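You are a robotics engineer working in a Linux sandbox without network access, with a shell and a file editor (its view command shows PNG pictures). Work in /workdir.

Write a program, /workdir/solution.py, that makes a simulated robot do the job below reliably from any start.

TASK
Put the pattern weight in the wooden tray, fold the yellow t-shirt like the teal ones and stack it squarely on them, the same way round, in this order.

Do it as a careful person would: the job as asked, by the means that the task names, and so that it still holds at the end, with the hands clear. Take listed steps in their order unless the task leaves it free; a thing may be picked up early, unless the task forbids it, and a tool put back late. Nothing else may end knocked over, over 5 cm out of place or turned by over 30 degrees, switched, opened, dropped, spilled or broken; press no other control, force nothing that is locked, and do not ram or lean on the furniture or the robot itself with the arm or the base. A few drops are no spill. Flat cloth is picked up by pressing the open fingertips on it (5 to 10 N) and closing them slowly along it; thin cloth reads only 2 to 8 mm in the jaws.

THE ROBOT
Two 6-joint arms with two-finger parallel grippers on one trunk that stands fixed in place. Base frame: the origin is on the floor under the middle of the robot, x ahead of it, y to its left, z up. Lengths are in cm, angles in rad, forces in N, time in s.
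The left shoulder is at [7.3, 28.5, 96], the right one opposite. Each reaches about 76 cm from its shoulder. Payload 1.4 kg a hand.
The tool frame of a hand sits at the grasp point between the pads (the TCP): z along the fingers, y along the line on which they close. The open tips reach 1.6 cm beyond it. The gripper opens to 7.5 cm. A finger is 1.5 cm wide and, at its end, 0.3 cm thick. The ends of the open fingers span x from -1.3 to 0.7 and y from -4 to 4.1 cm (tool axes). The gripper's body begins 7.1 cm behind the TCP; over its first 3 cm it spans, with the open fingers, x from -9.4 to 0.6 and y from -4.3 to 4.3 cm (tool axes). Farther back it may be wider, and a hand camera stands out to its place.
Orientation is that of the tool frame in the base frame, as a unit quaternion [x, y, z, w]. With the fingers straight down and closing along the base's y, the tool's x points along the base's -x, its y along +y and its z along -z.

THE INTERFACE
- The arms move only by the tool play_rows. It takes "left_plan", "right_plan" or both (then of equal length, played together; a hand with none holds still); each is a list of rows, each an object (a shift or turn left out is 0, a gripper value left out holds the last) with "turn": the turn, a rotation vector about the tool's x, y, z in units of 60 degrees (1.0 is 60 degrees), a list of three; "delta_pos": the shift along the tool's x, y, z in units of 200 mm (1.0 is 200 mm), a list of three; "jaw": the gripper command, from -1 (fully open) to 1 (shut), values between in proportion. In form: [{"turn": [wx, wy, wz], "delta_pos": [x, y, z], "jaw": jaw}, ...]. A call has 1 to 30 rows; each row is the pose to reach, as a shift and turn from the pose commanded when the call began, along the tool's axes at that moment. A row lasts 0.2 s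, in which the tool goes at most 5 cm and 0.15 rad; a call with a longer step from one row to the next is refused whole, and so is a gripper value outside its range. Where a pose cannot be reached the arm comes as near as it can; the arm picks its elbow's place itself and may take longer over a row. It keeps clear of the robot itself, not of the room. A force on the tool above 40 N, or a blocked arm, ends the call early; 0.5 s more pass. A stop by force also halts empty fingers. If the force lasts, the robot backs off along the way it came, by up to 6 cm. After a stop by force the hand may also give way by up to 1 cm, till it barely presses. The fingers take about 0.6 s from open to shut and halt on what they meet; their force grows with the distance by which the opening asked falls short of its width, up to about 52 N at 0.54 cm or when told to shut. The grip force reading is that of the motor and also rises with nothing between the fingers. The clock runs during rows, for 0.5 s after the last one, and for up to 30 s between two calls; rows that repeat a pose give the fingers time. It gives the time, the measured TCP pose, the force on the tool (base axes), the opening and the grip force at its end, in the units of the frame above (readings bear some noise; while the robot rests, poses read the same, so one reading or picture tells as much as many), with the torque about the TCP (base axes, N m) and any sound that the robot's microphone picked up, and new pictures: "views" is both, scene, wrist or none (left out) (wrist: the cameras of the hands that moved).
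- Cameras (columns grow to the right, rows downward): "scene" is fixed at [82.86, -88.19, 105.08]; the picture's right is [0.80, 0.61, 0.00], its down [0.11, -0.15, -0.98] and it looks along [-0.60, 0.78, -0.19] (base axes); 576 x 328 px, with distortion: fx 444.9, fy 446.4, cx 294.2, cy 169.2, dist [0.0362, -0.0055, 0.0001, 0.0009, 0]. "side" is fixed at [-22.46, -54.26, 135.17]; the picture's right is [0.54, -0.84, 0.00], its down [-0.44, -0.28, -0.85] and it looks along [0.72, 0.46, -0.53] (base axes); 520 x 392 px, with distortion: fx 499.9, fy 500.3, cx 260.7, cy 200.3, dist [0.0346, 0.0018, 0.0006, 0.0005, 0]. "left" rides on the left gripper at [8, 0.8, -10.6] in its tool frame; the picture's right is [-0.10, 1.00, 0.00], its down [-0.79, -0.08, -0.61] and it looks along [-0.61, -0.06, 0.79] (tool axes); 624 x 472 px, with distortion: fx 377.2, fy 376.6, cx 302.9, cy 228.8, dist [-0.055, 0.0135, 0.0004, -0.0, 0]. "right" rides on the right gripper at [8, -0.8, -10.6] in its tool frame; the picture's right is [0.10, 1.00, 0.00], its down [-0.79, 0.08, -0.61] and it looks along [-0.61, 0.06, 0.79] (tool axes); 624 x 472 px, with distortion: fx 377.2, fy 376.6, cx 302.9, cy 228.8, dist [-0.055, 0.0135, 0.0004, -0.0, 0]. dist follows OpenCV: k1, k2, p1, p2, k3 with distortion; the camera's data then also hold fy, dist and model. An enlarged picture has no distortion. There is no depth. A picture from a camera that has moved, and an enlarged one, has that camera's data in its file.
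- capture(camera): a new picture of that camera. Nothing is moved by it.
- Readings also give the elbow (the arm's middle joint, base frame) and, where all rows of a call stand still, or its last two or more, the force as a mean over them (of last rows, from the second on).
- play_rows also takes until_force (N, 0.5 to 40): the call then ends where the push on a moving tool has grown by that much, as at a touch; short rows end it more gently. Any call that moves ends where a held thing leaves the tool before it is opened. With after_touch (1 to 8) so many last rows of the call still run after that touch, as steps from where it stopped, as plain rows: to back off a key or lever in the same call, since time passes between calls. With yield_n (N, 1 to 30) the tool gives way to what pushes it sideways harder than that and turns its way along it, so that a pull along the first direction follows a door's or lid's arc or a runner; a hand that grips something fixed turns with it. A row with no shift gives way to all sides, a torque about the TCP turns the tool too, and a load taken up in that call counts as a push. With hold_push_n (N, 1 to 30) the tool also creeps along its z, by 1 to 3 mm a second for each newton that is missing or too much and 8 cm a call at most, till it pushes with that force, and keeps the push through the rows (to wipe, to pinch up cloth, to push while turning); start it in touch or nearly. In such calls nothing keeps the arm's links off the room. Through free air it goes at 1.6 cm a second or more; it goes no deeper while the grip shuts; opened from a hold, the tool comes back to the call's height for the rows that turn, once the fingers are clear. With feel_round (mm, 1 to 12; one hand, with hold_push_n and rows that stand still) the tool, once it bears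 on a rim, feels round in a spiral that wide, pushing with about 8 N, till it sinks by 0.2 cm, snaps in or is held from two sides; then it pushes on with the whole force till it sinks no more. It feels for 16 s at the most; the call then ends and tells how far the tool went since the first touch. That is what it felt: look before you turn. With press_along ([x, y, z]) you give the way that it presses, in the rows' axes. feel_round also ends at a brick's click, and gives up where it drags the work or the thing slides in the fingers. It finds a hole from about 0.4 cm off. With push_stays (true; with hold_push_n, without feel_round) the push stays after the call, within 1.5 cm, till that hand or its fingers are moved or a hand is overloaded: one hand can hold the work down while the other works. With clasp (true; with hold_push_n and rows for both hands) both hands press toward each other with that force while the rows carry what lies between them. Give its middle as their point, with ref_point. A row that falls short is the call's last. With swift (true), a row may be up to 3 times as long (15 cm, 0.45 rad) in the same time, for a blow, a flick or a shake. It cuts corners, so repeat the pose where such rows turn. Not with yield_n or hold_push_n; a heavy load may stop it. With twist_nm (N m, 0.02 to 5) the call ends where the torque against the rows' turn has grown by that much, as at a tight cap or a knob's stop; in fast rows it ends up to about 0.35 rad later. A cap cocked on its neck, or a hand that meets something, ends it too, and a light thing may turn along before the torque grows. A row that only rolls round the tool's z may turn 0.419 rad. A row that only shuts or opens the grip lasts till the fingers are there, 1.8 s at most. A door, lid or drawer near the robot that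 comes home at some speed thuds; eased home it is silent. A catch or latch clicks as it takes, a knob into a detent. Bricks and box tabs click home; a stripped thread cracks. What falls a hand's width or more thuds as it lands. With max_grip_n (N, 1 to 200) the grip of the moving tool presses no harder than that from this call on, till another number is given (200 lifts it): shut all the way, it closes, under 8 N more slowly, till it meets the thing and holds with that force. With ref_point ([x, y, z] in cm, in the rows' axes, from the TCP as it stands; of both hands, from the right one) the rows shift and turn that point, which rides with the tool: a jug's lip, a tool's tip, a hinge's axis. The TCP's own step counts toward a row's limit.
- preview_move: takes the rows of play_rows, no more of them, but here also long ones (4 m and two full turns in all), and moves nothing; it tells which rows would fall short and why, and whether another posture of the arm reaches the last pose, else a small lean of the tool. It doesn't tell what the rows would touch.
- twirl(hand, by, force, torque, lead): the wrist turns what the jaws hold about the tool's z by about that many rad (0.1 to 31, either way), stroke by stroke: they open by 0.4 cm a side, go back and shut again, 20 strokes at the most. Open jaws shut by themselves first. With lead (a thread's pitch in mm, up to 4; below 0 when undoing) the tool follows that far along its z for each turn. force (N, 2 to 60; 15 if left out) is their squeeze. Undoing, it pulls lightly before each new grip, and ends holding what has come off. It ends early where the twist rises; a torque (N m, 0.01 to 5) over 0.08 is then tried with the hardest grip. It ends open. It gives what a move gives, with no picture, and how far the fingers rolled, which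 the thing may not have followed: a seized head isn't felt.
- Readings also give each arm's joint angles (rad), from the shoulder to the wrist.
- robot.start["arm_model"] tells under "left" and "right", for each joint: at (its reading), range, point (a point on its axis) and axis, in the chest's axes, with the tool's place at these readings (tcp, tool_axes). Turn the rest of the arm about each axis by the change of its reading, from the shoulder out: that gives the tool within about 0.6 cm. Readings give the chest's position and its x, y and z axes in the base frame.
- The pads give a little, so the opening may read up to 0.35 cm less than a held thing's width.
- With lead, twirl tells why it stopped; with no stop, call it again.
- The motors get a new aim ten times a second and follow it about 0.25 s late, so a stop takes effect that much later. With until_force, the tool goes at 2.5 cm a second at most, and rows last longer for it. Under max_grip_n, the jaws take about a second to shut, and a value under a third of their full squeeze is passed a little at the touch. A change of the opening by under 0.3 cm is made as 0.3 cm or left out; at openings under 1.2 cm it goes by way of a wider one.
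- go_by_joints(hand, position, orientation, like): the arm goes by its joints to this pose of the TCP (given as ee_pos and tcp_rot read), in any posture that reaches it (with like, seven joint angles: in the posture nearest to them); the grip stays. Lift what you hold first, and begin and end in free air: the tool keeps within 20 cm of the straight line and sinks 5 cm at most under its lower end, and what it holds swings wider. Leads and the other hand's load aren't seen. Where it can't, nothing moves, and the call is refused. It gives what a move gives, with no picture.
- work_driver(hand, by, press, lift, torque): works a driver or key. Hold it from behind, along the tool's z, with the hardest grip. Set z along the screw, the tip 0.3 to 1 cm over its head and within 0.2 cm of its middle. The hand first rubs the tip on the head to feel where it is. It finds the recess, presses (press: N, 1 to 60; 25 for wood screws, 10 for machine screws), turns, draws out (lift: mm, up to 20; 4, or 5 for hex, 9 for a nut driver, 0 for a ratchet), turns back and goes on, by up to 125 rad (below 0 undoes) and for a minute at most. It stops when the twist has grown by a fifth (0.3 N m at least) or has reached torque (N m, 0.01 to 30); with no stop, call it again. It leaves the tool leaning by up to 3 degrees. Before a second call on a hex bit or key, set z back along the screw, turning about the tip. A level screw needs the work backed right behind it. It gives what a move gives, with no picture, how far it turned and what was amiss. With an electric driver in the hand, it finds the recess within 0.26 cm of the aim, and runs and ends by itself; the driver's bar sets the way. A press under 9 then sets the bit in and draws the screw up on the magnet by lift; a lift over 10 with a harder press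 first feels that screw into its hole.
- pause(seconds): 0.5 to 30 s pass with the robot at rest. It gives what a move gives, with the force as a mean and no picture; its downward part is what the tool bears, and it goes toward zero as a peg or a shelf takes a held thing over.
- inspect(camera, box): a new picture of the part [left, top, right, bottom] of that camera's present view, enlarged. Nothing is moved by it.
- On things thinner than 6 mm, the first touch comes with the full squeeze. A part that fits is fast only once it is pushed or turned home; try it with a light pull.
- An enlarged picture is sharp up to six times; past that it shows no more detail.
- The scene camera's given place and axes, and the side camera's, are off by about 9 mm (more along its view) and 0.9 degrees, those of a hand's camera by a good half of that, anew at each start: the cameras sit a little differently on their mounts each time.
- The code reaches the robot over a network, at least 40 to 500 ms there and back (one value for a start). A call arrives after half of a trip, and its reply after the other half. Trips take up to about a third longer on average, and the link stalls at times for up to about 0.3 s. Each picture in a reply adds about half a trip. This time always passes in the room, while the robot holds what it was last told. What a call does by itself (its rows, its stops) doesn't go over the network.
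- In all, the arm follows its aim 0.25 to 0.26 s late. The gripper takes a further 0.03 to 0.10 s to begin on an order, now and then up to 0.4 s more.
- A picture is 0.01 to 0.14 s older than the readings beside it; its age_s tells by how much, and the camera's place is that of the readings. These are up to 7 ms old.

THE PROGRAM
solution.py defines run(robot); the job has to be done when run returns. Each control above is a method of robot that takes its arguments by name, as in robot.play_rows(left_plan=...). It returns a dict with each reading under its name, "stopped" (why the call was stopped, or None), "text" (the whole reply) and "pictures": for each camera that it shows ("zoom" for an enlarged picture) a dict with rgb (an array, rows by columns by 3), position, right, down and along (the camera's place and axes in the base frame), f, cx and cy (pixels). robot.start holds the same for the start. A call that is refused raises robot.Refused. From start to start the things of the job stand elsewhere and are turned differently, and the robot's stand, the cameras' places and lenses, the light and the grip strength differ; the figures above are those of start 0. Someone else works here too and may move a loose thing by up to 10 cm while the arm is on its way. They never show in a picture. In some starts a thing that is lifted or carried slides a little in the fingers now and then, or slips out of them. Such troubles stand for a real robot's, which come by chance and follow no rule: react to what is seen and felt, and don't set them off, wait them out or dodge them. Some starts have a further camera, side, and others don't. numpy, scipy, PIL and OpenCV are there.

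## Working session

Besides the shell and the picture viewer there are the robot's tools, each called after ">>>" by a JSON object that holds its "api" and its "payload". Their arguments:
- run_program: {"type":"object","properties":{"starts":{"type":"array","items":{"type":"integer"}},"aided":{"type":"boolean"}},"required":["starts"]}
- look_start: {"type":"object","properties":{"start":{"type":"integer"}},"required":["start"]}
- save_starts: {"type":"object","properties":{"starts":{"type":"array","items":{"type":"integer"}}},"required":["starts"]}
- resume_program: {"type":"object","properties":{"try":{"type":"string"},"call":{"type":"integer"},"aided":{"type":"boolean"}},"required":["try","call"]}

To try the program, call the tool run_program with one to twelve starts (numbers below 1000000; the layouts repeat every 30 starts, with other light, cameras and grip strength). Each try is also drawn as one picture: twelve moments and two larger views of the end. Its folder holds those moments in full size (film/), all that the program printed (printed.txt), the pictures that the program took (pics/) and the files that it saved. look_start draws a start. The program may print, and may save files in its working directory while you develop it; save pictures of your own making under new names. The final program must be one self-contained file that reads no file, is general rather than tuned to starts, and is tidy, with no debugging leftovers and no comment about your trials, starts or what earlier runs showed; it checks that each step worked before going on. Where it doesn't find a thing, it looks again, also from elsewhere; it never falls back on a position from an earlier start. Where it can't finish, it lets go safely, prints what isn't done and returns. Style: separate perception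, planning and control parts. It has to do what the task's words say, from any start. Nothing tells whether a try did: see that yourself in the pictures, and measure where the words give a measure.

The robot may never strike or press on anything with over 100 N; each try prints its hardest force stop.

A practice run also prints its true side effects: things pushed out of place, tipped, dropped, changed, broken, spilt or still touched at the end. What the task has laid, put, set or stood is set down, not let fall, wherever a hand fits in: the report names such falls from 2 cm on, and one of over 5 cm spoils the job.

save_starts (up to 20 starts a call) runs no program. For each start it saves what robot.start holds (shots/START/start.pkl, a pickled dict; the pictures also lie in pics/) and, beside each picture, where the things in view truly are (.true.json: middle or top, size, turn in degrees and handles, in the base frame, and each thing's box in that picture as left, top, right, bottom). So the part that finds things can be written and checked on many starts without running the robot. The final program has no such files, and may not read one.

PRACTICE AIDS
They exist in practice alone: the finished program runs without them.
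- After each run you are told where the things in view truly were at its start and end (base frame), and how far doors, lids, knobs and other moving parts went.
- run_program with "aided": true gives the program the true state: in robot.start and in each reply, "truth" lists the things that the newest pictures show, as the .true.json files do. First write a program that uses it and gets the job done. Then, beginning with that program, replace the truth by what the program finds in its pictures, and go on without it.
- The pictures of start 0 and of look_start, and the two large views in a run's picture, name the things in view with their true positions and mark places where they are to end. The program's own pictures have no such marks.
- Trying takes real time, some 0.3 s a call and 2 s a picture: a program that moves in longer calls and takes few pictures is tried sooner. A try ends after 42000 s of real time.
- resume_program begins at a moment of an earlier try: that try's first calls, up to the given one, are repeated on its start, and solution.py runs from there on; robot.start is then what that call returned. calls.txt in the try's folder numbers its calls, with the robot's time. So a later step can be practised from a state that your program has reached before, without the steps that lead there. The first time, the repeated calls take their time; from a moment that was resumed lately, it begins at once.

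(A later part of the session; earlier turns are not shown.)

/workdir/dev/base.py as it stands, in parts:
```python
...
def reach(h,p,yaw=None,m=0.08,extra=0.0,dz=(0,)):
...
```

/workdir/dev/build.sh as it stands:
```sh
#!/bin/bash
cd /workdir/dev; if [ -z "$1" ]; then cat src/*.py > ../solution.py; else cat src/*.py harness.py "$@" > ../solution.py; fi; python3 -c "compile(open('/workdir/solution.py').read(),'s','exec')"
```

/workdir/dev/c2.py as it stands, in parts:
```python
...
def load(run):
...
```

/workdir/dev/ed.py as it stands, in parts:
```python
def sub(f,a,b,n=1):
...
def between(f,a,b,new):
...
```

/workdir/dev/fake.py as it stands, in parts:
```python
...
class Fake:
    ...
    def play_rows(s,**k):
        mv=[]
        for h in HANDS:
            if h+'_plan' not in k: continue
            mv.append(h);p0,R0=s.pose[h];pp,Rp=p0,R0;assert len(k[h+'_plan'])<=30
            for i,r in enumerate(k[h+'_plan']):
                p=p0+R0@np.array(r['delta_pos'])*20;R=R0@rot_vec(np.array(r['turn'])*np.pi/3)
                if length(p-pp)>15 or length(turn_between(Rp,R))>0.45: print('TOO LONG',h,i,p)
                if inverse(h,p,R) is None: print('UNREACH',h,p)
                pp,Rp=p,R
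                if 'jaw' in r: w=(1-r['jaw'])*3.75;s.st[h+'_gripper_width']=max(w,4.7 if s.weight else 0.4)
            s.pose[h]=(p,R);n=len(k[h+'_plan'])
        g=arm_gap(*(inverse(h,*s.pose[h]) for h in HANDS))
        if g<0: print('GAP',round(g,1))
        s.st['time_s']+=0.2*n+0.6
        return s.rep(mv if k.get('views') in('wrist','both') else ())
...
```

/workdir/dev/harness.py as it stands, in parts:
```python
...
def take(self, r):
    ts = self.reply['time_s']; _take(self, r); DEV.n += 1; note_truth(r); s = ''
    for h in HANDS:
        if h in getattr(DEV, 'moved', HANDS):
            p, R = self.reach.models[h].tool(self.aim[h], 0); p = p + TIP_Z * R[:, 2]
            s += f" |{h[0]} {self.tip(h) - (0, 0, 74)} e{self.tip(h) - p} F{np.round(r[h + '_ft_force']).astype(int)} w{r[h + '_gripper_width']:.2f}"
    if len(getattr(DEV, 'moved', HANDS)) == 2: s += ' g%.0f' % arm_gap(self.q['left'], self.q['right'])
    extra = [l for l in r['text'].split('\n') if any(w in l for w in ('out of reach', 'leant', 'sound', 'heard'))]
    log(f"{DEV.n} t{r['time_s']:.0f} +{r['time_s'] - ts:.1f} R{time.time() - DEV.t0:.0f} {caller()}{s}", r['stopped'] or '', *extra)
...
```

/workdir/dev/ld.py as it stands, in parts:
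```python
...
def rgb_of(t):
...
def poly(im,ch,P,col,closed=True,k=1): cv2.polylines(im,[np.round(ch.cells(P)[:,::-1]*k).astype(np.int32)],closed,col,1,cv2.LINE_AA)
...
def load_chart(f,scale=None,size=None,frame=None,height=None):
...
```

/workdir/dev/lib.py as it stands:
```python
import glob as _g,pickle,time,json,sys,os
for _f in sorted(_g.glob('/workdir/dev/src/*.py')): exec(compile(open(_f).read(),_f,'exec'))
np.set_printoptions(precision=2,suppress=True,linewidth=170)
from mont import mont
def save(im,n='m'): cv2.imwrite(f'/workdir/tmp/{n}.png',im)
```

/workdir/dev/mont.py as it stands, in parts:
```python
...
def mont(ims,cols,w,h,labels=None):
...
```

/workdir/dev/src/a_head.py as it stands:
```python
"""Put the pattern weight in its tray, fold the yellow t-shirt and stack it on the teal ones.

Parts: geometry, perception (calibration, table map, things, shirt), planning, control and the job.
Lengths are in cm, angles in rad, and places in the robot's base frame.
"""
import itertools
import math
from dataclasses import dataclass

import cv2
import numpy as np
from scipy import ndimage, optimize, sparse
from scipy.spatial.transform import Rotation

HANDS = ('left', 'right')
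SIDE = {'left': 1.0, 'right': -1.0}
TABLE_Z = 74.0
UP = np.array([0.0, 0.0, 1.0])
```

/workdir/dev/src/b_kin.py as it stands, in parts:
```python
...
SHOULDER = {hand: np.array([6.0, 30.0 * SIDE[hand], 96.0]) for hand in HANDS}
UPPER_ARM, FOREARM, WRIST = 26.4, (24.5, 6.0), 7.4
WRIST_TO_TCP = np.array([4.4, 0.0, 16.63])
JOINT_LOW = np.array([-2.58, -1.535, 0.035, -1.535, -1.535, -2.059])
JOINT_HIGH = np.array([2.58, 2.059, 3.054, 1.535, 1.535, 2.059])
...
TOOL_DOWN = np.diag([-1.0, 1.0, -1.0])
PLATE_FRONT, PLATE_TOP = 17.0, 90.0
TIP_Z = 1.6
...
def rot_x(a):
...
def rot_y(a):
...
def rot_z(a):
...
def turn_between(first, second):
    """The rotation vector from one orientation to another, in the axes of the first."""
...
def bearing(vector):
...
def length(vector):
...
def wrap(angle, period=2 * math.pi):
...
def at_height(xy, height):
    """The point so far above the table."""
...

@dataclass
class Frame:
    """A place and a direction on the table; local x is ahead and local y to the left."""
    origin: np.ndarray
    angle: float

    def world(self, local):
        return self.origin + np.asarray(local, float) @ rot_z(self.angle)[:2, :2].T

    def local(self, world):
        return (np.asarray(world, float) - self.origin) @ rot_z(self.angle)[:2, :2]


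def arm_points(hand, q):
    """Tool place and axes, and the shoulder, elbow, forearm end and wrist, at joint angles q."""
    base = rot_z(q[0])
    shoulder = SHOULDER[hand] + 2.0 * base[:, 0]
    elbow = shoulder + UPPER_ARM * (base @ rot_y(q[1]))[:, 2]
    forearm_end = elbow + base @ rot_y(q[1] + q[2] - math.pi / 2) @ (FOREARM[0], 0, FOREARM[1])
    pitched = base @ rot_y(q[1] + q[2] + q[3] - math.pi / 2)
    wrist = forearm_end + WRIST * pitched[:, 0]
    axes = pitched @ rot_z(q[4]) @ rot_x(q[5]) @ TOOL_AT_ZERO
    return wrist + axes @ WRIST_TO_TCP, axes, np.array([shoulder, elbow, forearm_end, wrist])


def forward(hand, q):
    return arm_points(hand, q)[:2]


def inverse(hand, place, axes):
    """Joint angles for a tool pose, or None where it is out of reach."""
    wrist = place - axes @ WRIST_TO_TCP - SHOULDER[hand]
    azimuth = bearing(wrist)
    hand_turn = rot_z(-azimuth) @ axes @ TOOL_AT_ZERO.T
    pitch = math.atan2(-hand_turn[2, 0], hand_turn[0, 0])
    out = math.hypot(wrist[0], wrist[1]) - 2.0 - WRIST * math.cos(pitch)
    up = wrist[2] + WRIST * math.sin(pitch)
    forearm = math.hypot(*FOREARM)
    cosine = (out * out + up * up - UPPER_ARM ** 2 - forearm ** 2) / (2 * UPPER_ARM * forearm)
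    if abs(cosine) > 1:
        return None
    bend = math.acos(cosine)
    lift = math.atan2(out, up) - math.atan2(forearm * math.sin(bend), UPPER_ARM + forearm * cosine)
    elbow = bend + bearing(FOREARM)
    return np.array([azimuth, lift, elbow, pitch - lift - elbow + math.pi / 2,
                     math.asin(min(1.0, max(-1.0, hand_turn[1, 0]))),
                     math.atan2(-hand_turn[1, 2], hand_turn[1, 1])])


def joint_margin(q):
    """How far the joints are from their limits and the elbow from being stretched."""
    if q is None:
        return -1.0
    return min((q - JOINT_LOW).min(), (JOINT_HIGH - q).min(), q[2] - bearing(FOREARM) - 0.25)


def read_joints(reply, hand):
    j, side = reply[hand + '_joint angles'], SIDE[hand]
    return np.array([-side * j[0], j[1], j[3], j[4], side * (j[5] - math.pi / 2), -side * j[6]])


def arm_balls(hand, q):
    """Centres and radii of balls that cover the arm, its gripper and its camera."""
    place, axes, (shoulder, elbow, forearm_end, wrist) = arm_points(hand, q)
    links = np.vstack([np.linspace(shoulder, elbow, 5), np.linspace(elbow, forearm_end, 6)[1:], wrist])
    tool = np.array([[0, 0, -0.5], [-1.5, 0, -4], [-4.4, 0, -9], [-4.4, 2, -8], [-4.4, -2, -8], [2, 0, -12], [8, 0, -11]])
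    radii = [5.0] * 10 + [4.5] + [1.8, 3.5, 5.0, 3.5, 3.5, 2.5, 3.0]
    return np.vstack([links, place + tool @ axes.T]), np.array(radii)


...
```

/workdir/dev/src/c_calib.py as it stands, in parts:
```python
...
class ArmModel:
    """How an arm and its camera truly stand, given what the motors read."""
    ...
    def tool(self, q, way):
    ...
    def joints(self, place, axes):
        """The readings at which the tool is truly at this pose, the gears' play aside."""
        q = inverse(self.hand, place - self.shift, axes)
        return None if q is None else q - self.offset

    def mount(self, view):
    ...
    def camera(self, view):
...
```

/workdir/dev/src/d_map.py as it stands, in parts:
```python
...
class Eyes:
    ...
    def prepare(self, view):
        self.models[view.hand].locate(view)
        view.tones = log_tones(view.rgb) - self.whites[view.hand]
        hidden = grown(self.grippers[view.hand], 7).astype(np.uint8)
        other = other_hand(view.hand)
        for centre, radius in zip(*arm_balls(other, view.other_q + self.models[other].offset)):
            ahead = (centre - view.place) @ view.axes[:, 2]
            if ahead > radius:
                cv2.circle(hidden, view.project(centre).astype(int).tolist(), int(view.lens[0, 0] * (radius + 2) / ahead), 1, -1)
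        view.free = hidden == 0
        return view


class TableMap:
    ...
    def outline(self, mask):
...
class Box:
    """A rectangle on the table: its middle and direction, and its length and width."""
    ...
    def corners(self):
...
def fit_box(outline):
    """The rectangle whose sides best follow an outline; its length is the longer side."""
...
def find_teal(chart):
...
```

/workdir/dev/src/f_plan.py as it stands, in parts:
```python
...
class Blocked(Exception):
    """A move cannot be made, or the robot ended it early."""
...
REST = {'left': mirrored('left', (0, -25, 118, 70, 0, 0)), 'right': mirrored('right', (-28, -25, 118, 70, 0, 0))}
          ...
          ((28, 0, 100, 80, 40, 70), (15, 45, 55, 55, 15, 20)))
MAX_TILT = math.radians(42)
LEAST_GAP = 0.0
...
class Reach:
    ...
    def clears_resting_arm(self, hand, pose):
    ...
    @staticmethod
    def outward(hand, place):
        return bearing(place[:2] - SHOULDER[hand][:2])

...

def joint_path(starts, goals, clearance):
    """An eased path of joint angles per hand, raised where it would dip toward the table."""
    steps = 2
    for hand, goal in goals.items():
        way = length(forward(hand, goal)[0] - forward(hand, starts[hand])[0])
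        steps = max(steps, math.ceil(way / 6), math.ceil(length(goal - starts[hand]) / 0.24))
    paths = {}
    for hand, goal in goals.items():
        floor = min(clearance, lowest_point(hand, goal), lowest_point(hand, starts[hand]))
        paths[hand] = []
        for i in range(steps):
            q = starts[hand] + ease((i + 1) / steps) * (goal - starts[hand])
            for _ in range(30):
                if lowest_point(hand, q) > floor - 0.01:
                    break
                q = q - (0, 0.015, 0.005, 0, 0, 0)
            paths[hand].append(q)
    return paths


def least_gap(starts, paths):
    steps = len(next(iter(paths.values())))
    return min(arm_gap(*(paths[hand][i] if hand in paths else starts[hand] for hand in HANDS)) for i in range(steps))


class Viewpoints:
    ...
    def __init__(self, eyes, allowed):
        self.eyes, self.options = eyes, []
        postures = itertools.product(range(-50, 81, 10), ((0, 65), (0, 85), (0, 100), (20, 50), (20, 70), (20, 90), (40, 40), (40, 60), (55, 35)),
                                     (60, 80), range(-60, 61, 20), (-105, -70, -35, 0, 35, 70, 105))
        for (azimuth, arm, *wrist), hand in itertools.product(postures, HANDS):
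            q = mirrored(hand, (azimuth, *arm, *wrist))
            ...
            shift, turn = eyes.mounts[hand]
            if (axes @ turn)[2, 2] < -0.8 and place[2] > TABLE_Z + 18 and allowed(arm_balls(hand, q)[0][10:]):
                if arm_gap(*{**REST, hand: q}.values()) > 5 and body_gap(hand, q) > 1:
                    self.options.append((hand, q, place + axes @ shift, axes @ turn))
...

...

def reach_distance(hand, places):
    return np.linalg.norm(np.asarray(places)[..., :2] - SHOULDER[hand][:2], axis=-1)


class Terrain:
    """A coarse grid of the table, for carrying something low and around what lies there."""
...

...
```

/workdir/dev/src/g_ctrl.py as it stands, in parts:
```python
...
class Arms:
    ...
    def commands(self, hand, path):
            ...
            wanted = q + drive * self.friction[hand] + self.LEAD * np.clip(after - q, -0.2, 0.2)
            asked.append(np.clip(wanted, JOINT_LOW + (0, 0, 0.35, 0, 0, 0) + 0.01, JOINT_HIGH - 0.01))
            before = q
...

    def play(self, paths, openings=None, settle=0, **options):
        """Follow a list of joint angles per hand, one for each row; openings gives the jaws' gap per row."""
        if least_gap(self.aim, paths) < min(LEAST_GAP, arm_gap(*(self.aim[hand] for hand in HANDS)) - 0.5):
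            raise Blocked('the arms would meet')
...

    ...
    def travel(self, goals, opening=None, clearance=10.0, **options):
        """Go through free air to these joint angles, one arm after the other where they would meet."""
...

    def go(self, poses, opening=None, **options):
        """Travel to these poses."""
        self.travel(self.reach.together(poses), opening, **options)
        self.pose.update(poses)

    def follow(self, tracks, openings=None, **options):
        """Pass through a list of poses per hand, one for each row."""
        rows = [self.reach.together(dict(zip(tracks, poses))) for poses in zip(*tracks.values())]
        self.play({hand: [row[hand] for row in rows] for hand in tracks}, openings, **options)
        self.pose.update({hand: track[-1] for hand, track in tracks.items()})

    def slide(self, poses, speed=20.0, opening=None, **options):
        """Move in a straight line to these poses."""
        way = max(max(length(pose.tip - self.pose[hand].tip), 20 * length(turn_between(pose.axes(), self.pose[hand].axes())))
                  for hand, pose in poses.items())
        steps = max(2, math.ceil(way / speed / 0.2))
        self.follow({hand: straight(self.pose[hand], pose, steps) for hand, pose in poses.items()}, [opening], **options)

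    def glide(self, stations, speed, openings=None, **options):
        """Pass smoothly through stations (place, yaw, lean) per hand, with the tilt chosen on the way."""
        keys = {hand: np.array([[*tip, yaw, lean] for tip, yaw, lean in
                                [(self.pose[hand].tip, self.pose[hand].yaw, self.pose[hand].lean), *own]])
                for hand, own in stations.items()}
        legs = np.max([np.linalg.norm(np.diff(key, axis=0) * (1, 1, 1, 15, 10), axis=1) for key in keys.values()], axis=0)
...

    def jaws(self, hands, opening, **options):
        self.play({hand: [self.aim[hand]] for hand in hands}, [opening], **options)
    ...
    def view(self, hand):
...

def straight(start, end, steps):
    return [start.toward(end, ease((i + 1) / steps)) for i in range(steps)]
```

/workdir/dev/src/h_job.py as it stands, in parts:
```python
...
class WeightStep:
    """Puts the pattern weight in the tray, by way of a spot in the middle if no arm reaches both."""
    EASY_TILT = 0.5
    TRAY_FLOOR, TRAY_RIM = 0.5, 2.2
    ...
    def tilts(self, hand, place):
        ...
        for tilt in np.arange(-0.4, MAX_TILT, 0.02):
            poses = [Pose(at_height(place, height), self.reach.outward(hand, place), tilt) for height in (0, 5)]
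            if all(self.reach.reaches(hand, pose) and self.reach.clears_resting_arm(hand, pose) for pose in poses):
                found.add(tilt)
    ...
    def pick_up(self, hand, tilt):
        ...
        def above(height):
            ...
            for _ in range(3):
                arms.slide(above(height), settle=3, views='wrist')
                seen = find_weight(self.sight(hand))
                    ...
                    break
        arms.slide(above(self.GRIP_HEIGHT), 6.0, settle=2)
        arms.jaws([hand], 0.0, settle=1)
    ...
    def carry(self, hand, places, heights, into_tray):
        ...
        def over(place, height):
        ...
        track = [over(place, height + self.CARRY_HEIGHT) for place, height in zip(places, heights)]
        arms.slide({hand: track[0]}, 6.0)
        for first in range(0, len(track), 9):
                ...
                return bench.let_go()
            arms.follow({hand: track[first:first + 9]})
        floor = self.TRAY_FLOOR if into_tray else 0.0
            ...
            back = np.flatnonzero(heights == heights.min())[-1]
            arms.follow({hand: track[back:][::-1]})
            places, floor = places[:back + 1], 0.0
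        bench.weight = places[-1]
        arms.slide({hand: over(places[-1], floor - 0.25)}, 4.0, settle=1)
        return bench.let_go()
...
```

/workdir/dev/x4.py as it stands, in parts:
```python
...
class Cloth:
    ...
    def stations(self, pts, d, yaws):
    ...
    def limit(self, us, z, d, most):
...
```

View /workdir/tmp/m.png

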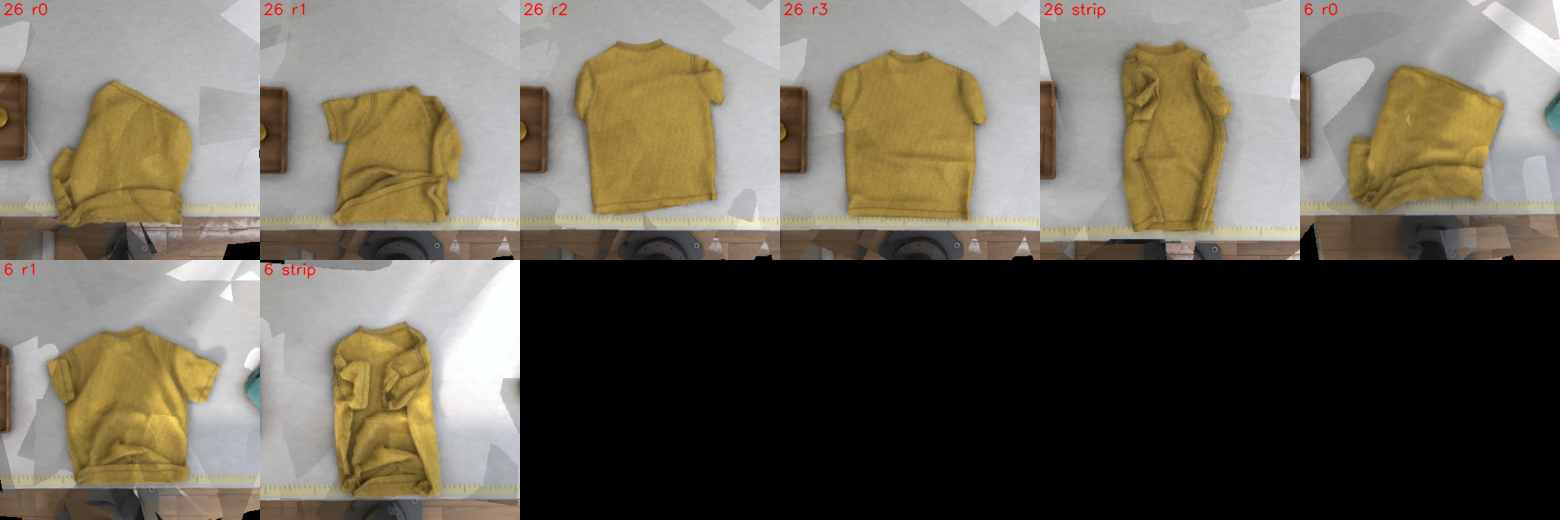

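```bash
cd /workdir/dev; cp -r src src_v1; python3 - <<'E'
from ed import *
f='src/b_kin.py'
sub(f,"JOINT_LOW = np.array([-2.58, -1.535, 0.035, -1.535, -1.535, -2.059])","LEAST_BEND = 0.25\nJOINT_LOW = np.array([-2.58, -1.535, math.atan2(FOREARM[1], FOREARM[0]) + LEAST_BEND, -1.535, -1.535, -2.059])")
sub(f,'"""Joint angles for a tool pose, or None where it is out of reach."""','"""Joint angles for a tool pose; where it is too far away, the elbow\'s lies beyond its limit."""')
sub(f,"""    if abs(cosine) > 1:
        return None
    bend = math.acos(cosine)
    lift = math.atan2(out, up) - math.atan2(forearm * math.sin(bend), UPPER_ARM + forearm * cosine)
    elbow = bend + bearing(FOREARM)
    return np.array([azimuth, lift, elbow, pitch - lift - elbow + math.pi / 2,
""","""    bend = math.acos(min(max(cosine, -1.0), math.cos(LEAST_BEND)))
    lift = math.atan2(out, up) - math.atan2(forearm * math.sin(bend), UPPER_ARM + forearm * math.cos(bend))
    elbow = bend + bearing(FOREARM)
    return np.array([azimuth, lift, elbow - 3 * max(cosine - math.cos(LEAST_BEND), 0), pitch - lift - elbow + math.pi / 2,
""")
between(f,"def joint_margin(q):","def read_joints",'''def joint_margins(q):
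    return np.minimum(q - JOINT_LOW, JOINT_HIGH - q)


''')
between(f,"def arm_balls(hand, q):",None,'''LINK_SHARES = np.array([np.interp([0, 0.25, 0.5, 0.75, 1, 1.2, 1.4, 1.6, 1.8, 2, 3], range(4), joint) for joint in np.eye(4)]).T
TOOL_BALLS = np.array([[0, 0, -0.5], [-1.5, 0, -4], [-4.4, 0, -9], [-4.4, 2, -8], [-4.4, -2, -8], [2, 0, -12], [8, 0, -11]])
BALL_RADII = np.array([5.0] * 10 + [4.5] + [1.8, 3.5, 5.0, 3.5, 3.5, 2.5, 3.0])
KEPT_FREE = np.concatenate([[7.0] * 9, [8.3, 7.4], BALL_RADII[11:]])


def arm_balls(hand, q):
    """Centres of balls that cover the arm, its gripper and its camera."""
    place, axes, joints = arm_points(hand, q)
    return np.concatenate([LINK_SHARES @ joints, place + TOOL_BALLS @ axes.T])


def ball_gaps(left, right):
    """Distances between two arms' balls beyond what the robot itself keeps free."""
    return np.linalg.norm(left[:, None] - right, axis=2) - KEPT_FREE[:, None] - KEPT_FREE


def arm_gap(joints):
    return float(ball_gaps(*(arm_balls(hand, joints[hand]) for hand in HANDS)).min())


def body_gap(balls):
    """The free distance between an arm, from its forearm's end on, and the robot's mounting plate and pedestals."""
    centres, radii = balls[9:], BALL_RADII[9:]
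    plate = np.maximum(centres[:, 0] - PLATE_FRONT, centres[:, 2] - PLATE_TOP) - radii
    plate[-1] = max(plate[-1], min(centres[-1, 2] - 88.5, centres[-1, 0] - 15.0))
    beside = np.hypot(centres[:, 0] - SHOULDER['left'][0], np.abs(centres[:, 1]) - SHOULDER['left'][1])
    pedestals = np.maximum(beside - 6.5, centres[:, 2] - 103.0) - radii
    return float(min(plate.min(), pedestals.min()))


def lowest_point(balls, first=0):
    """The height above the table of the lowest ball from this one on."""
    return float((balls[first:, 2] - BALL_RADII[first:]).min()) - TABLE_Z
''')
sub('src/c_calib.py',"""        q = inverse(self.hand, place - self.shift, axes)
        return None if q is None else q - self.offset
""","""        return inverse(self.hand, place - self.shift, axes) - self.offset
""")
sub('src/d_map.py',"zip(*arm_balls(other, view.other_q + self.models[other].offset))","zip(arm_balls(other, view.other_q + self.models[other].offset), BALL_RADII)")
f='src/f_plan.py'
between(f,"MAX_TILT = math.radians(42)","def joint_path",'''

@dataclass
class Pose:
    """Where the fingertips are and how the tool is turned.

    The fingers point by tilt toward the direction yaw; they close across it, and level unless there is a lean.
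    """
    tip: np.ndarray
    yaw: float
    tilt: float = 0.0
    lean: float = 0.0

    def axes(self):
        return rot_z(self.yaw) @ rot_y(-self.tilt) @ TOOL_DOWN @ rot_x(self.lean)

    def angles(self):
        return np.array([self.yaw, self.tilt, self.lean])

    def moved(self, shift):
        return Pose(self.tip + shift, *self.angles())

    def toward(self, other, share):
        return Pose(self.tip + share * (other.tip - self.tip), *(self.angles() + share * (other.angles() - self.angles())))


def outward(hand, place):
    return bearing(place[:2] - SHOULDER[hand][:2])


def reach_distance(hand, places):
    return np.linalg.norm(np.asarray(places)[..., :2] - SHOULDER[hand][:2], axis=-1)


def closing_yaw(hand, place, closing):
    """The more comfortable of the two yaws at which the fingers close along this direction."""
    return outward(hand, place) + wrap(closing + math.pi / 2 - outward(hand, place), math.pi)


class Reach:
    """Finds joint angles and tool orientations for the calibrated arms; an arm that is not named rests."""
    JOINT_MARGIN, BODY_GAP, ARM_GAP, RESTING_GAP, TABLE_GAP = 0.07, 0.5, 2.2, 5.5, 0.3
    TOLERANCE = 0.03
    LOOSE, LEVEL, FIRM = np.array([1.0, 1.0, 1.5]), np.array([1.0, 1.0, 5.0]), np.array([6.0, 1.0, 5.0])

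    def __init__(self, models):
        self.models = models
        self.resting = {hand: arm_balls(hand, REST[hand]) for hand in HANDS}

    def joints(self, hand, pose):
        axes = pose.axes()
        return self.models[hand].joints(pose.tip - TIP_Z * axes[:, 2], axes)

    def pose(self, hand, q):
        place, axes = self.models[hand].tool(q, 0)
        yaw, tilt, lean = Rotation.from_matrix(axes @ TOOL_DOWN).as_euler('ZYX')
        return Pose(place + TIP_Z * axes[:, 2], outward(hand, place) + wrap(yaw - outward(hand, place)), -tilt, -lean)

    def strains(self, poses):
        """By how much these poses overstep each limit, in rad or what is like it; 0 where they don't."""
        balls, found = dict(self.resting), []
        for hand, pose in poses.items():
            q = self.joints(hand, pose)
            balls[hand] = arm_balls(hand, q + self.models[hand].offset)
            found += [self.JOINT_MARGIN - joint_margins(q), [(self.BODY_GAP - body_gap(balls[hand])) / 15,
                                                             (self.TABLE_GAP - lowest_point(balls[hand], 13)) / 15]]
        least = self.ARM_GAP if len(poses) == 2 else self.RESTING_GAP
        found.append((least - ball_gaps(balls['left'], balls['right']).min(1)) / 15)
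        return np.maximum(np.concatenate(found), 0)

    def reaches(self, poses):
        return self.strains(poses).max() < self.TOLERANCE

    def settle(self, wanted, stiffness=LOOSE, start=None):
        """Poses at the wanted places, turned as little from the wanted orientations as the arms need, or None."""
        if not self.strains(wanted).any():
            return wanted
        aim, weights = np.concatenate([pose.angles() for pose in wanted.values()]), np.tile(stiffness, len(wanted))

        def poses_at(angles):
            return {hand: Pose(wanted[hand].tip, *own) for hand, own in zip(wanted, angles.reshape(-1, 3))}

        def misfits(angles):
            return np.concatenate([weights * (angles - aim), 25 * self.strains(poses_at(angles))])

        easy = {hand: Pose(pose.tip, outward(hand, pose.tip), 0.6) for hand, pose in wanted.items()}
        for first in (start or wanted, easy):
            angles = np.concatenate([first[hand].angles() for hand in wanted])
            poses = poses_at(optimize.least_squares(misfits, angles, xtol=2e-3, ftol=2e-3, max_nfev=25).x)
            if self.reaches(poses):
                return poses
        return None

    def track(self, rows, stiffness, start):
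        """Settled poses for a list of wanted ones, each sought from the one before."""
        track = [start]
        for wanted in rows:
            poses = self.settle(wanted, stiffness, track[-1])
            if poses is None:
                raise Blocked(f'{[np.round(pose.tip).tolist() for pose in wanted.values()]} is out of reach')
            track.append(poses)
        return track[1:]


def rows_through(stations, speed):
    """Evenly paced poses per hand, one for each row, along stations of which the first is the present one."""
    keys = np.array([[[*pose.tip, *pose.angles()] for pose in station.values()] for station in stations])
    legs = np.linalg.norm(np.diff(keys, axis=0) * (1, 1, 1, 15, 10, 10), axis=2).max(1)
    run = np.concatenate([[0], np.cumsum(legs + 1e-6)])
    steps = math.ceil(run[-1] / speed / 0.2) + 1
    pace = np.cumsum(np.minimum(np.minimum(np.arange(steps), np.arange(steps)[::-1]) + 0.7, 2.0))
    values = interpolate.interp1d(run / run[-1], keys, axis=0)(pace / pace[-1])
    return [{hand: Pose(own[:3], *own[3:]) for hand, own in zip(stations[0], row)} for row in values]


''')
sub(f,"floor = min(clearance, lowest_point(hand, goal), lowest_point(hand, starts[hand]))","floor = min(clearance, *(lowest_point(arm_balls(hand, q)) for q in (starts[hand], goal)))")
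sub(f,"if lowest_point(hand, q) > floor - 0.01:","if lowest_point(arm_balls(hand, q)) > floor - 0.01:")
sub(f,"arm_gap(*(paths[hand][i] if hand in paths else starts[hand] for hand in HANDS))","arm_gap({**starts, **{hand: path[i] for hand, path in paths.items()}})")
sub(f,"allowed(arm_balls(hand, q)[0][10:])","allowed(arm_balls(hand, q)[10:])")
sub(f,"arm_gap(*{**REST, hand: q}.values()) > 5 and body_gap(hand, q) > 1","arm_gap({**REST, hand: q}) > 5 and body_gap(arm_balls(hand, q)) > 1")
sub(f,'''def reach_distance(hand, places):
    return np.linalg.norm(np.asarray(places)[..., :2] - SHOULDER[hand][:2], axis=-1)


class Terrain''','class Terrain')
sub('src/a_head.py',"import ndimage, optimize","import interpolate, ndimage, optimize")
f='src/g_ctrl.py'
sub(f,"JOINT_LOW + (0, 0, 0.35, 0, 0, 0) + 0.01","JOINT_LOW - (0, 0, 0.1, 0, 0, 0) + 0.01")
sub(f,"min(LEAST_GAP, arm_gap(*(self.aim[hand] for hand in HANDS)) - 0.5)","min(0.0, arm_gap(self.aim) - 0.5)")
between(f,"    def go(self, poses","    def jaws(",'''    def go(self, poses, opening=None, **options):
        """Travel to these poses."""
        poses = self.reach.track([poses], Reach.LOOSE, poses)[0]
        self.travel({hand: self.reach.joints(hand, pose) for hand, pose in poses.items()}, opening, **options)
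        self.pose.update(poses)

    def poses(self, hands):
        return {hand: self.pose[hand] for hand in hands}

    def follow(self, rows, openings=None, stiffness=Reach.LOOSE, **options):
        """Pass through poses per hand, one for each row, as nearly in their orientation as the arms can."""
        track = self.reach.track(rows, stiffness, self.poses(rows[0]))
        self.play({hand: [self.reach.joints(hand, poses[hand]) for poses in track] for hand in rows[0]}, openings, **options)
        self.pose.update(track[-1])

    def glide(self, stations, speed=20.0, opening=None, **options):
        """Pass smoothly through these stations."""
        self.follow(rows_through([self.poses(stations[0]), *stations], speed), [opening], **options)

    def shift(self, hands, shift, speed=20.0, **options):
        self.glide([shifted(self.poses(hands), shift)], speed, **options)

''')
between(f,"\n\ndef straight(",None,'')
sub('src/f_plan.py',"def outward(hand, place):",'''def shifted(poses, shift):
    return {hand: pose.moved(shift) for hand, pose in poses.items()}


def outward(hand, place):''')
f='src/h_job.py'
s=open(f).read().replace('self.reach.outward','outward').replace('MAX_TILT','self.MOST_TILT').replace("EASY_TILT = 0.5","EASY_TILT, MOST_TILT = 0.5, 0.73")
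s=s.replace("all(self.reach.reaches(hand, pose) and self.reach.clears_resting_arm(hand, pose) for pose in poses)","not any(self.reach.strains({hand: pose}).any() for pose in poses)")
s=s.replace("arms.slide(above(height), ","arms.glide([above(height)], ").replace("arms.slide(above(self.GRIP_HEIGHT), ","arms.glide([above(self.GRIP_HEIGHT)], ")
s=s.replace("return Pose(at_height(place, grip + height), outward(hand, place), held.tilt)","return {hand: Pose(at_height(place, grip + height), outward(hand, place), held.tilt)}")
s=s.replace("arms.slide({hand: track[0]}, 6.0)","arms.glide(track[:1], 6.0)").replace("arms.follow({hand: track[first:first + 9]})","arms.follow(track[first:first + 9])").replace("arms.follow({hand: track[back:][::-1]})","arms.follow(track[back:][::-1])")
s=s.replace("arms.slide({hand: over(places[-1], floor - 0.25)}, 4.0, settle=1)","arms.glide([over(places[-1], floor - 0.25)], 4.0, settle=1)")
open(f,'w').write(s)
sub('harness.py',"arm_gap(self.q['left'], self.q['right'])","arm_gap(self.q)")
sub('fake.py',"arm_gap(*(inverse(h,*s.pose[h]) for h in HANDS))","arm_gap({h:inverse(h,*s.pose[h]) for h in HANDS})")
sub('fake.py',"if inverse(h,p,R) is None:","if joint_margins(inverse(h,p,R)).min()<-0.15:")
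E
cat > t8.py <<'E'
from lib import *
R=Reach({h:ArmModel(h) for h in HANDS})
def pair(c,a,d,z,yaws=(0,0)): 
    F=Frame(np.array(c,float),a);return {h:Pose(at_height(F.world((0,SIDE[h]*d/2)),z),a+y) for h,y in zip(HANDS,yaws)}
def show(p): return None if p is None else {h[0]:np.degrees(q.angles()).round().astype(int).tolist() for h,q in p.items()}
t=time.time()
for c in ((46,-6),(52,-6),(60,-6),(30,-6)):
  for d in (10,12,14):
    print('pinch',c,d,show(R.settle(pair(c,0,d,0),Reach.LEVEL)),show(R.settle(pair(c,0,d,0),Reach.FIRM)))
print(time.time()-t)
for th in (-40,-20,0,20,40):
  print('theta',th)
  for x in (34,38,42,46):
    s=''
    for y in (-22,-26,-30,-34,-38):
        F=Frame(np.array([x,y]),math.radians(th))
        a=R.settle(pair(F.world((9,0)),F.angle,14,25));b=R.settle(pair(F.world((-9,0)),F.angle,14,4.5))
        s+=' %5s/%-5s'%tuple('--' if p is None else '%.0f'%math.degrees(max(length(turn_between(Pose(0,F.angle).axes(),q.axes())) for q in p.values())) for p in (a,b))
    print(x,s)
print(time.time()-t)
for a in (60,75,90,105,-90):
  for c in ((44,-8),(44,0),(44,8),(40,0)):
    w=pair(c,math.radians(a),24,0);w={h:Pose(p.tip,outward(h,p.tip)) for h,p in w.items()};w2=shifted(w,25*UP)
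    print(a,c,show(R.settle(w,Reach.LEVEL)),show(R.settle(w2)))
E
python3 t8.py
```

```text
pinch (46, -6) 10 {'l': [8, -1, 5], 'r': [-25, -21, -4]} {'l': [10, -19, 24], 'r': [-2, -4, 2]}
pinch (46, -6) 12 {'l': [2, 6, 5], 'r': [-17, -9, -5]} {'l': [1, -1, 4], 'r': [0, 31, -3]}
pinch (46, -6) 14 {'l': [8, -2, 1], 'r': [-12, 37, -2]} {'l': [0, 0, 0], 'r': [0, 29, 0]}
pinch (52, -6) 10 {'l': [-1, 18, 6], 'r': [-15, -4, -8]} {'l': [-1, 29, 6], 'r': [-1, 0, -7]}
pinch (52, -6) 12 {'l': [-4, 13, 4], 'r': [-13, -4, -7]} {'l': [0, 34, 2], 'r': [0, 1, -2]}
pinch (52, -6) 14 {'l': [0, 20, 1], 'r': [-11, -1, -1]} {'l': [0, 23, 2], 'r': [0, 0, -2]}
pinch (60, -6) 10 {'l': [8, 28, 12], 'r': [1, 17, -10]} {'l': [10, 22, 21], 'r': [0, 21, -3]}
pinch (60, -6) 12 {'l': [-11, 33, 5], 'r': [3, 18, -5]} {'l': [-1, 45, 3], 'r': [0, 18, -4]}
pinch (60, -6) 14 {'l': [-10, 29, 3], 'r': [3, 18, -3]} {'l': [-1, 29, 4], 'r': [0, 17, -4]}
pinch (30, -6) 10 {'l': [13, -23, 3], 'r': [18, 12, -5]} {'l': [1, -35, 3], 'r': [0, 7, -4]}
pinch (30, -6) 12 {'l': [16, -20, 1], 'r': [15, 9, -2]} {'l': [1, -30, 3], 'r': [0, 7, -3]}
pinch (30, -6) 14 {'l': [12, 7, 1], 'r': [-14, -13, -1]} {'l': [1, -23, 2], 'r': [0, 7, -2]}
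0.3658435344696045
theta -40
34     53/7        60/27       68/18       79/24      102/32   
38     58/8        66/17       75/21       88/28       --/36   
42     64/19       72/18       84/25       --/34       --/41   
46     71/17       81/24       --/31       --/38       --/47   
theta -20
34     47/8        53/7        62/14       71/21       82/32   
38     52/14       59/20       67/18       77/27       91/36   
42     58/17       65/16       74/23       85/31       --/40   
46     63/17       72/20       82/36       --/35       --/46   
theta 0
34     40/11       47/13       46/13       53/38       61/30   
38     47/10       46/14       52/17       60/24       77/41   
42     46/28       58/16       59/22       73/34       88/39   
46     56/13       59/19       72/28       82/37      100/52   
theta 20
34     26/7        35/13       42/23       42/32       51/42   
38     35/7        35/16       42/19       47/31       54/40   
42     36/7        43/14       47/22       53/36       79/40   
46     48/12       53/19       58/27       74/37       74/46   
theta 40
34     16/15       22/41       33/107      38/38       43/116  
38     20/25       34/15       63/24       41/32       43/42   
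42     42/10       45/20       44/29       42/39       51/47   
46     78/16       46/24       46/36       50/41       56/52   
3.122952461242676
60 (44, -8) {'l': [-48, 10, 0], 'r': [17, 6, 0]} {'l': [-49, 11, 5], 'r': [16, 25, 5]}
60 (44, 0) {'l': [-41, 4, 0], 'r': [26, 12, 0]} {'l': [-41, 5, 0], 'r': [27, 30, -1]}
60 (44, 8) {'l': [-30, 2, 0], 'r': [34, 21, 0]} {'l': [-30, 1, 0], 'r': [34, 38, 0]}
60 (40, 0) {'l': [-45, 5, 0], 'r': [28, 5, 0]} {'l': [-45, 3, 0], 'r': [28, 23, -1]}
75 (44, -8) {'l': [-35, 20, 1], 'r': [57, 9, 2]} {'l': [-52, 13, 3], 'r': [26, 30, -8]}
75 (44, 0) {'l': [-48, 12, 0], 'r': [28, 18, 0]} {'l': [-45, 10, 0], 'r': [30, 35, -3]}
75 (44, 8) {'l': [-35, 8, 0], 'r': [36, 27, 0]} {'l': [-22, 1, 17], 'r': [-5, 35, -23]}
75 (40, 0) {'l': [-49, 10, 0], 'r': [29, 10, 0]} {'l': [-49, 7, 4], 'r': [32, 28, -5]}
90 (44, -8) {'l': [-35, 25, 0], 'r': [28, 22, 0]} {'l': [-56, 30, 3], 'r': [25, 32, -7]}
90 (44, 0) {'l': [-28, 19, 2], 'r': [54, 26, 1]} {'l': [-17, 9, 10], 'r': [39, 40, -9]}
90 (44, 8) {'l': [-40, 16, 0], 'r': [39, 32, 0]} {'l': [-76, 2, -5], 'r': [57, 52, -8]}
90 (40, 0) {'l': [-32, 8, 5], 'r': [70, 39, -1]} {'l': [-56, 20, 18], 'r': [48, 32, 1]}
105 (44, -8) {'l': [43, -33, 13], 'r': [42, 20, -5]} {'l': [-61, 41, 6], 'r': [30, 38, -10]}
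105 (44, 0) {'l': [-40, 27, 0], 'r': [51, 37, 0]} {'l': [-47, 28, 17], 'r': [30, 41, -16]}
105 (44, 8) {'l': [-42, 28, 0], 'r': [40, 36, -2]} {'l': [-60, 35, -26], 'r': [68, 54, 2]}
105 (40, 0) {'l': [47, -35, 6], 'r': [66, 45, -3]} {'l': [-47, 10, 11], 'r': [26, 35, -45]}
-90 (44, -8) {'l': [-39, 32, 0], 'r': [42, 16, 0]} {'l': [-49, 49, 7], 'r': [46, 10, 3]}
-90 (44, 0) {'l': [-44, 33, 4], 'r': [-18, 3, -8]} {'l': [-33, 39, 5], 'r': [49, 22, -2]}
-90 (44, 8) {'l': [-8, 14, 1], 'r': [56, 26, 0]} {'l': [-27, 32, 8], 'r': [52, 28, -6]}
-90 (40, 0) {'l': [-1, 13, 3], 'r': [71, 27, 3]} {'l': [-35, 32, 5], 'r': [54, 20, 0]}
```

```bash
cd /workdir/dev; python3 - <<'E'
from ld import *
for k in (11,26):
  for f in sorted(glob.glob(f'../runs/015_start{k}/ch*.pkl')):
    d=pickle.load(open(f,'rb'));t=d['truth']['yellow t-shirt'];c=np.array(t['own_corners'])
    print(k,os.path.basename(f)[:-4],t['lies_open'],round(t['top_z']-74,1),'area %.0f'%cv2.contourArea(c[:,:2].astype(np.float32),True),c[:,:2].tolist(),t['neck'])
E
cat ../runs/016_start7/log.txt | sed -n 18,48p | cut -c1-170
```

```text
11 ch01_heap 0.26 7.0 area -20 [[45.1, -5.2], [41.8, 0.0], [44.1, 0.5], [51.0, -13.2]] [49.4, 3.9, 74.2]
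11 ch02_r0 0.6 4.6 area 367 [[46.8, -18.7], [58.2, 4.2], [44.2, 8.8], [33.4, -16.0]] [32.7, 5.0, 76.7]
11 ch03_r1 0.7 3.7 area -571 [[33.9, -15.8], [34.4, 4.6], [53.0, 12.9], [57.6, -20.3]] [63.4, -1.4, 74.9]
11 ch04_r2 0.85 3.4 area -765 [[33.0, -19.0], [36.8, 7.1], [67.5, 9.2], [57.4, -20.4]] [69.8, -12.1, 74.2]
11 ch05_r3 0.82 2.9 area -697 [[31.9, -18.6], [32.1, 5.9], [57.7, 10.7], [56.0, -21.0]] [67.1, -7.6, 74.2]
11 ch06_s1 0.72 4.1 area -539 [[31.9, -18.6], [34.2, 7.1], [55.5, 0.4], [56.0, -21.0]] [67.2, -7.3, 74.2]
11 ch07_s-1 0.55 4.1 area -306 [[30.7, -13.4], [33.9, -1.7], [55.5, 0.2], [55.2, -14.7]] [67.2, -7.5, 74.2]
11 ch08_strip 0.55 4.1 area -311 [[30.6, -13.3], [33.9, -1.7], [55.5, 0.2], [55.2, -15.1]] [67.2, -7.6, 74.2]
11 ch09_half 0.24 5.3 area 102 [[63.1, -14.2], [65.1, -2.6], [56.9, 0.2], [56.0, -14.4]] [67.0, -7.7, 74.2]
11 ch10_pile 0.24 5.3 area 102 [[63.1, -14.2], [65.1, -2.6], [56.9, 0.2], [56.0, -14.4]] [67.0, -7.7, 74.2]
11 ch11_end 0.25 11.0 area -31 [[59.8, -39.7], [58.2, -37.4], [60.2, -45.4], [47.6, -41.4]] [50.4, -39.6, 79.2]
26 ch01_heap 0.26 7.0 area -19 [[50.1, 2.2], [46.8, 7.4], [49.0, 7.9], [56.1, -5.8]] [54.3, 11.4, 74.2]
26 ch02_r0 0.62 3.2 area 321 [[45.6, -16.9], [55.1, -3.6], [41.9, 8.3], [31.6, -16.9]] [29.8, 5.4, 76.0]
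26 ch03_r1 0.62 5.2 area -363 [[40.0, -16.9], [31.7, 5.0], [56.9, 7.5], [44.8, -19.1]] [58.5, -13.8, 74.2]
26 ch04_r2 0.86 3.1 area -730 [[34.9, -21.2], [31.5, 6.0], [55.3, 10.4], [60.7, -20.3]] [69.9, -3.8, 74.2]
26 ch05_r3 0.86 2.8 area -710 [[30.7, -19.7], [31.7, 6.7], [56.3, 10.7], [56.8, -19.0]] [67.5, -6.2, 74.2]
26 ch06_s1 0.73 3.4 area -561 [[30.7, -19.7], [32.5, 7.8], [55.5, -0.9], [56.8, -19.0]] [66.8, -5.6, 74.2]
26 ch07_s-1 0.63 4.6 area -413 [[30.8, -20.2], [32.5, -3.2], [55.8, -0.3], [58.7, -15.4]] [67.4, -4.4, 74.2]
26 ch08_strip 0.58 4.5 area -309 [[30.6, -12.5], [32.0, -4.0], [55.6, -0.3], [58.7, -15.7]] [67.2, -4.5, 74.2]
26 ch09_half 0.28 4.8 area 63 [[62.6, -12.8], [63.2, -4.3], [55.7, -0.7], [59.5, -16.1]] [65.8, -3.7, 74.2]
26 ch10_pile 0.28 4.8 area 63 [[62.6, -12.8], [63.2, -4.3], [55.7, -0.7], [59.5, -16.1]] [65.8, -3.7, 74.2]
26 ch11_end 0.2 13.2 area 15 [[51.8, -53.5], [65.8, -49.7], [50.7, -52.1], [49.2, -56.5]] [56.2, -53.0, 78.2]
weight [ 28.  -24.7] [27.9, -25.6, 75.8] tray Box(frame=Frame(origin=array([34.4, 28. ]), angle=np.float64(0.0043842962898921365)), size=array([18.8, 12. ])) table Frame(
16 t48 +10.2 R60 chart/photograph/travel |r [ 39.4 -38.6  24.4] e[-0.   0.1 -0.5] F[-4 -2 -2] w7.50 
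17 t50 +2.3 R62 chart/photograph/travel |r [ 44.5 -46.4  28.6] e[-0.   0.1 -0.8] F[-3  1 -2] w7.50 
18 t52 +1.8 R63 chart/photograph/travel |r [ 36.8 -45.   34.4] e[-0.2  0.2  0.7] F[2 0 2] w7.50 
CHART ch01_pile call 18
SEE [ 37.2 -48.3] 36 [17.8 16.4] t(37.3 -49.0 37) 0(37.2 -48.8 34)
PUSH 1 w 7.5 leans [-0. -0.] r 47.61914005327978 expect [ 31.6 -34.6] 8
19 t55 +3.3 R65 stroke/go/travel |r [ 44.8 -58.2   7.6] e[0.4 0.  0.1] F[-3  2  0] w7.50 
20 t56 +1.2 R66 stroke/slide/follow |r [ 44.4 -58.    0.8] e[-0.   0.2  0.3] F[1 0 1] w7.50 
21 t59 +2.8 R69 body/stroke/follow |r [ 38.1 -52.3   0.2] e[-0.1 -0.3 -0.2] F[ 4 -3 -1] w7.50 
    t(34.4 -44.0 27) 0(34.7 -44.1 27)
22 t62 +2.4 R73 body/stroke/follow |r [ 32.8 -44.7   0.4] e[-0.2 -0.5 -0.1] F[ 2 -3 -1] w7.50 
    t(32.5 -35.9 9) 0(32.9 -35.7 9)
23 t63 +1.0 R75 shift/slide/follow |r [ 33.1 -45.7   0.3] e[-0.1 -0.1 -0.2] F[-3  3  1] w7.50 
24 t64 +1.1 R76 shift/slide/follow |r [ 33.9 -46.5   8.7] e[ 0.8 -0.8  0.3] F[0 1 0] w7.50 
25 t66 +2.6 R77 chart/photograph/travel |r [ 35.9 -35.1  27.2] e[-0.2 -0.3  0.2] F[-2 -1 -3] w7.50 
26 t71 +4.3 R80 chart/photograph/travel |r [ 33.1 -29.6  29.8] e[-0.1 -0.1  0.4] F[1 0 0] w7.50 
27 t73 +2.2 R81 chart/photograph/travel |r [ 33.  -34.7  26.6] e[-0.   0.2  0.4] F[0 2 0] w7.50 
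CHART ch02_pile call 27
SEE [ 32.1 -35.4] 9 [17.6 16. ] t(32.5 -35.9 9) 0(32.9 -35.7 9)
PUSH -1 w 7.5 leans [-0. -0.] r 25.092333196198013 expect [ 38.1 -49. ] 38
28 t77 +3.8 R83 stroke/go/travel |r [ 29.8 -22.9   7.3] e[-0.2 -0.2 -0.1] F[ 0 -1  3] w7.50 
29 t78 +1.1 R85 stroke/slide/follow |r [ 29.5 -23.    0.9] e[-0.5 -0.3  0.5] F[-1  0 10] w7.50 
30 t80 +2.7 R89 body/stroke/follow |r [ 29.8 -31.1   0.5] e[-0.2  0.4  0.1] F[ 3  2 -1] w7.50 
    t(34.4 -40.8 20) 0(34.3 -39.8 18)
31 t83 +2.6 R94 body/stroke/follow |r [ 31.  -40.2   0.1] e[-0.7  0.6 -0.4] F[-3  3  2] w7.50 
    t(38.5 -48.1 37) 0(38.0 -48.1 35)
32 t84 +1.1 R96 shift/slide/follow |r [ 30.4 -39.7   0.3] e[-0.4 -0.  -0.1] F[ 1 -2 -2] w7.50 
33 t85 +1.0 R96 shift/slide/follow |r [ 32.1 -40.3   9.1] e[ 1.3 -0.6  0.7] F[-1 -2  0] w7.50 
34 t89 +3.5 R98 chart/photograph/travel |r [ 39.1 -38.8  24.7] e[-0.3 -0.2 -0.3] F[-5 -2 -2] w7.50 
35 t91 +2.2 R100 chart/photograph/travel |r [ 40.1 -45.4  28.1] e[-0.   0.3  0.1] F[3 2 3] w7.50 
```

```bash
cd /workdir/dev; python3 - <<'E'
from ld import *
fs=sorted(glob.glob('../runs/016_start*/ch*_pile.pkl')+glob.glob('../runs/015_start*/ch*_pile.pkl'))
for H in (2.5,3.2,4.0):
  E=[]
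  for f in fs:
    ch,T=load_chart(f,height=H);m=find_teal(ch)
    if m is None: continue
    o=ch.outline(m);b=fit_box(o);t=T['folded teal t-shirt'];a=math.radians(t['yaw']+90);F=Frame(np.array(t['centre'][:2]),a)
    G=Frame(b.frame.origin,a+wrap(b.frame.angle-a,math.pi/2));L=G.local(o);lo,hi=np.percentile(L,[2,98],axis=0)
    E.append([*F.local(G.world((lo+hi)/2)),*(hi-lo),math.degrees(G.angle-a)])
  E=np.array(E);print(H,len(E),np.median(E,0),np.percentile(np.abs(E-np.median(E,0)),[50,90],axis=0))
ims=[]
for f in fs[::3][:12]:
    d=pickle.load(open(f,'rb'));t=d['truth']['folded teal t-shirt'];F=Frame(np.array(t['centre'][:2]),math.radians(t['yaw']+90))
    ch,T=load_chart(f,height=3.6,frame=F,size=(28,28),scale=9);im=rgb_of(ch.tones);poly(im,ch,Box(F,np.array([19.9,18])).corners(),(0,0,255));ims.append(im)
save(mont(ims,6,252,252))
E
```

```text
2.5 29 [-0.02  0.86 18.82 17.3  -0.11] [[0.35 0.2  0.11 0.14 0.63]
 [1.01 0.77 0.19 0.38 1.23]]
3.2 29 [-0.1   0.91 18.48 17.05 -0.07] [[0.38 0.17 0.1  0.19 0.61]
 [1.02 0.83 0.21 0.45 1.32]]
4.0 29 [-0.16  0.92 18.14 16.75 -0.13] [[0.39 0.21 0.12 0.2  0.43]
 [0.99 0.84 0.35 0.6  0.97]]
```

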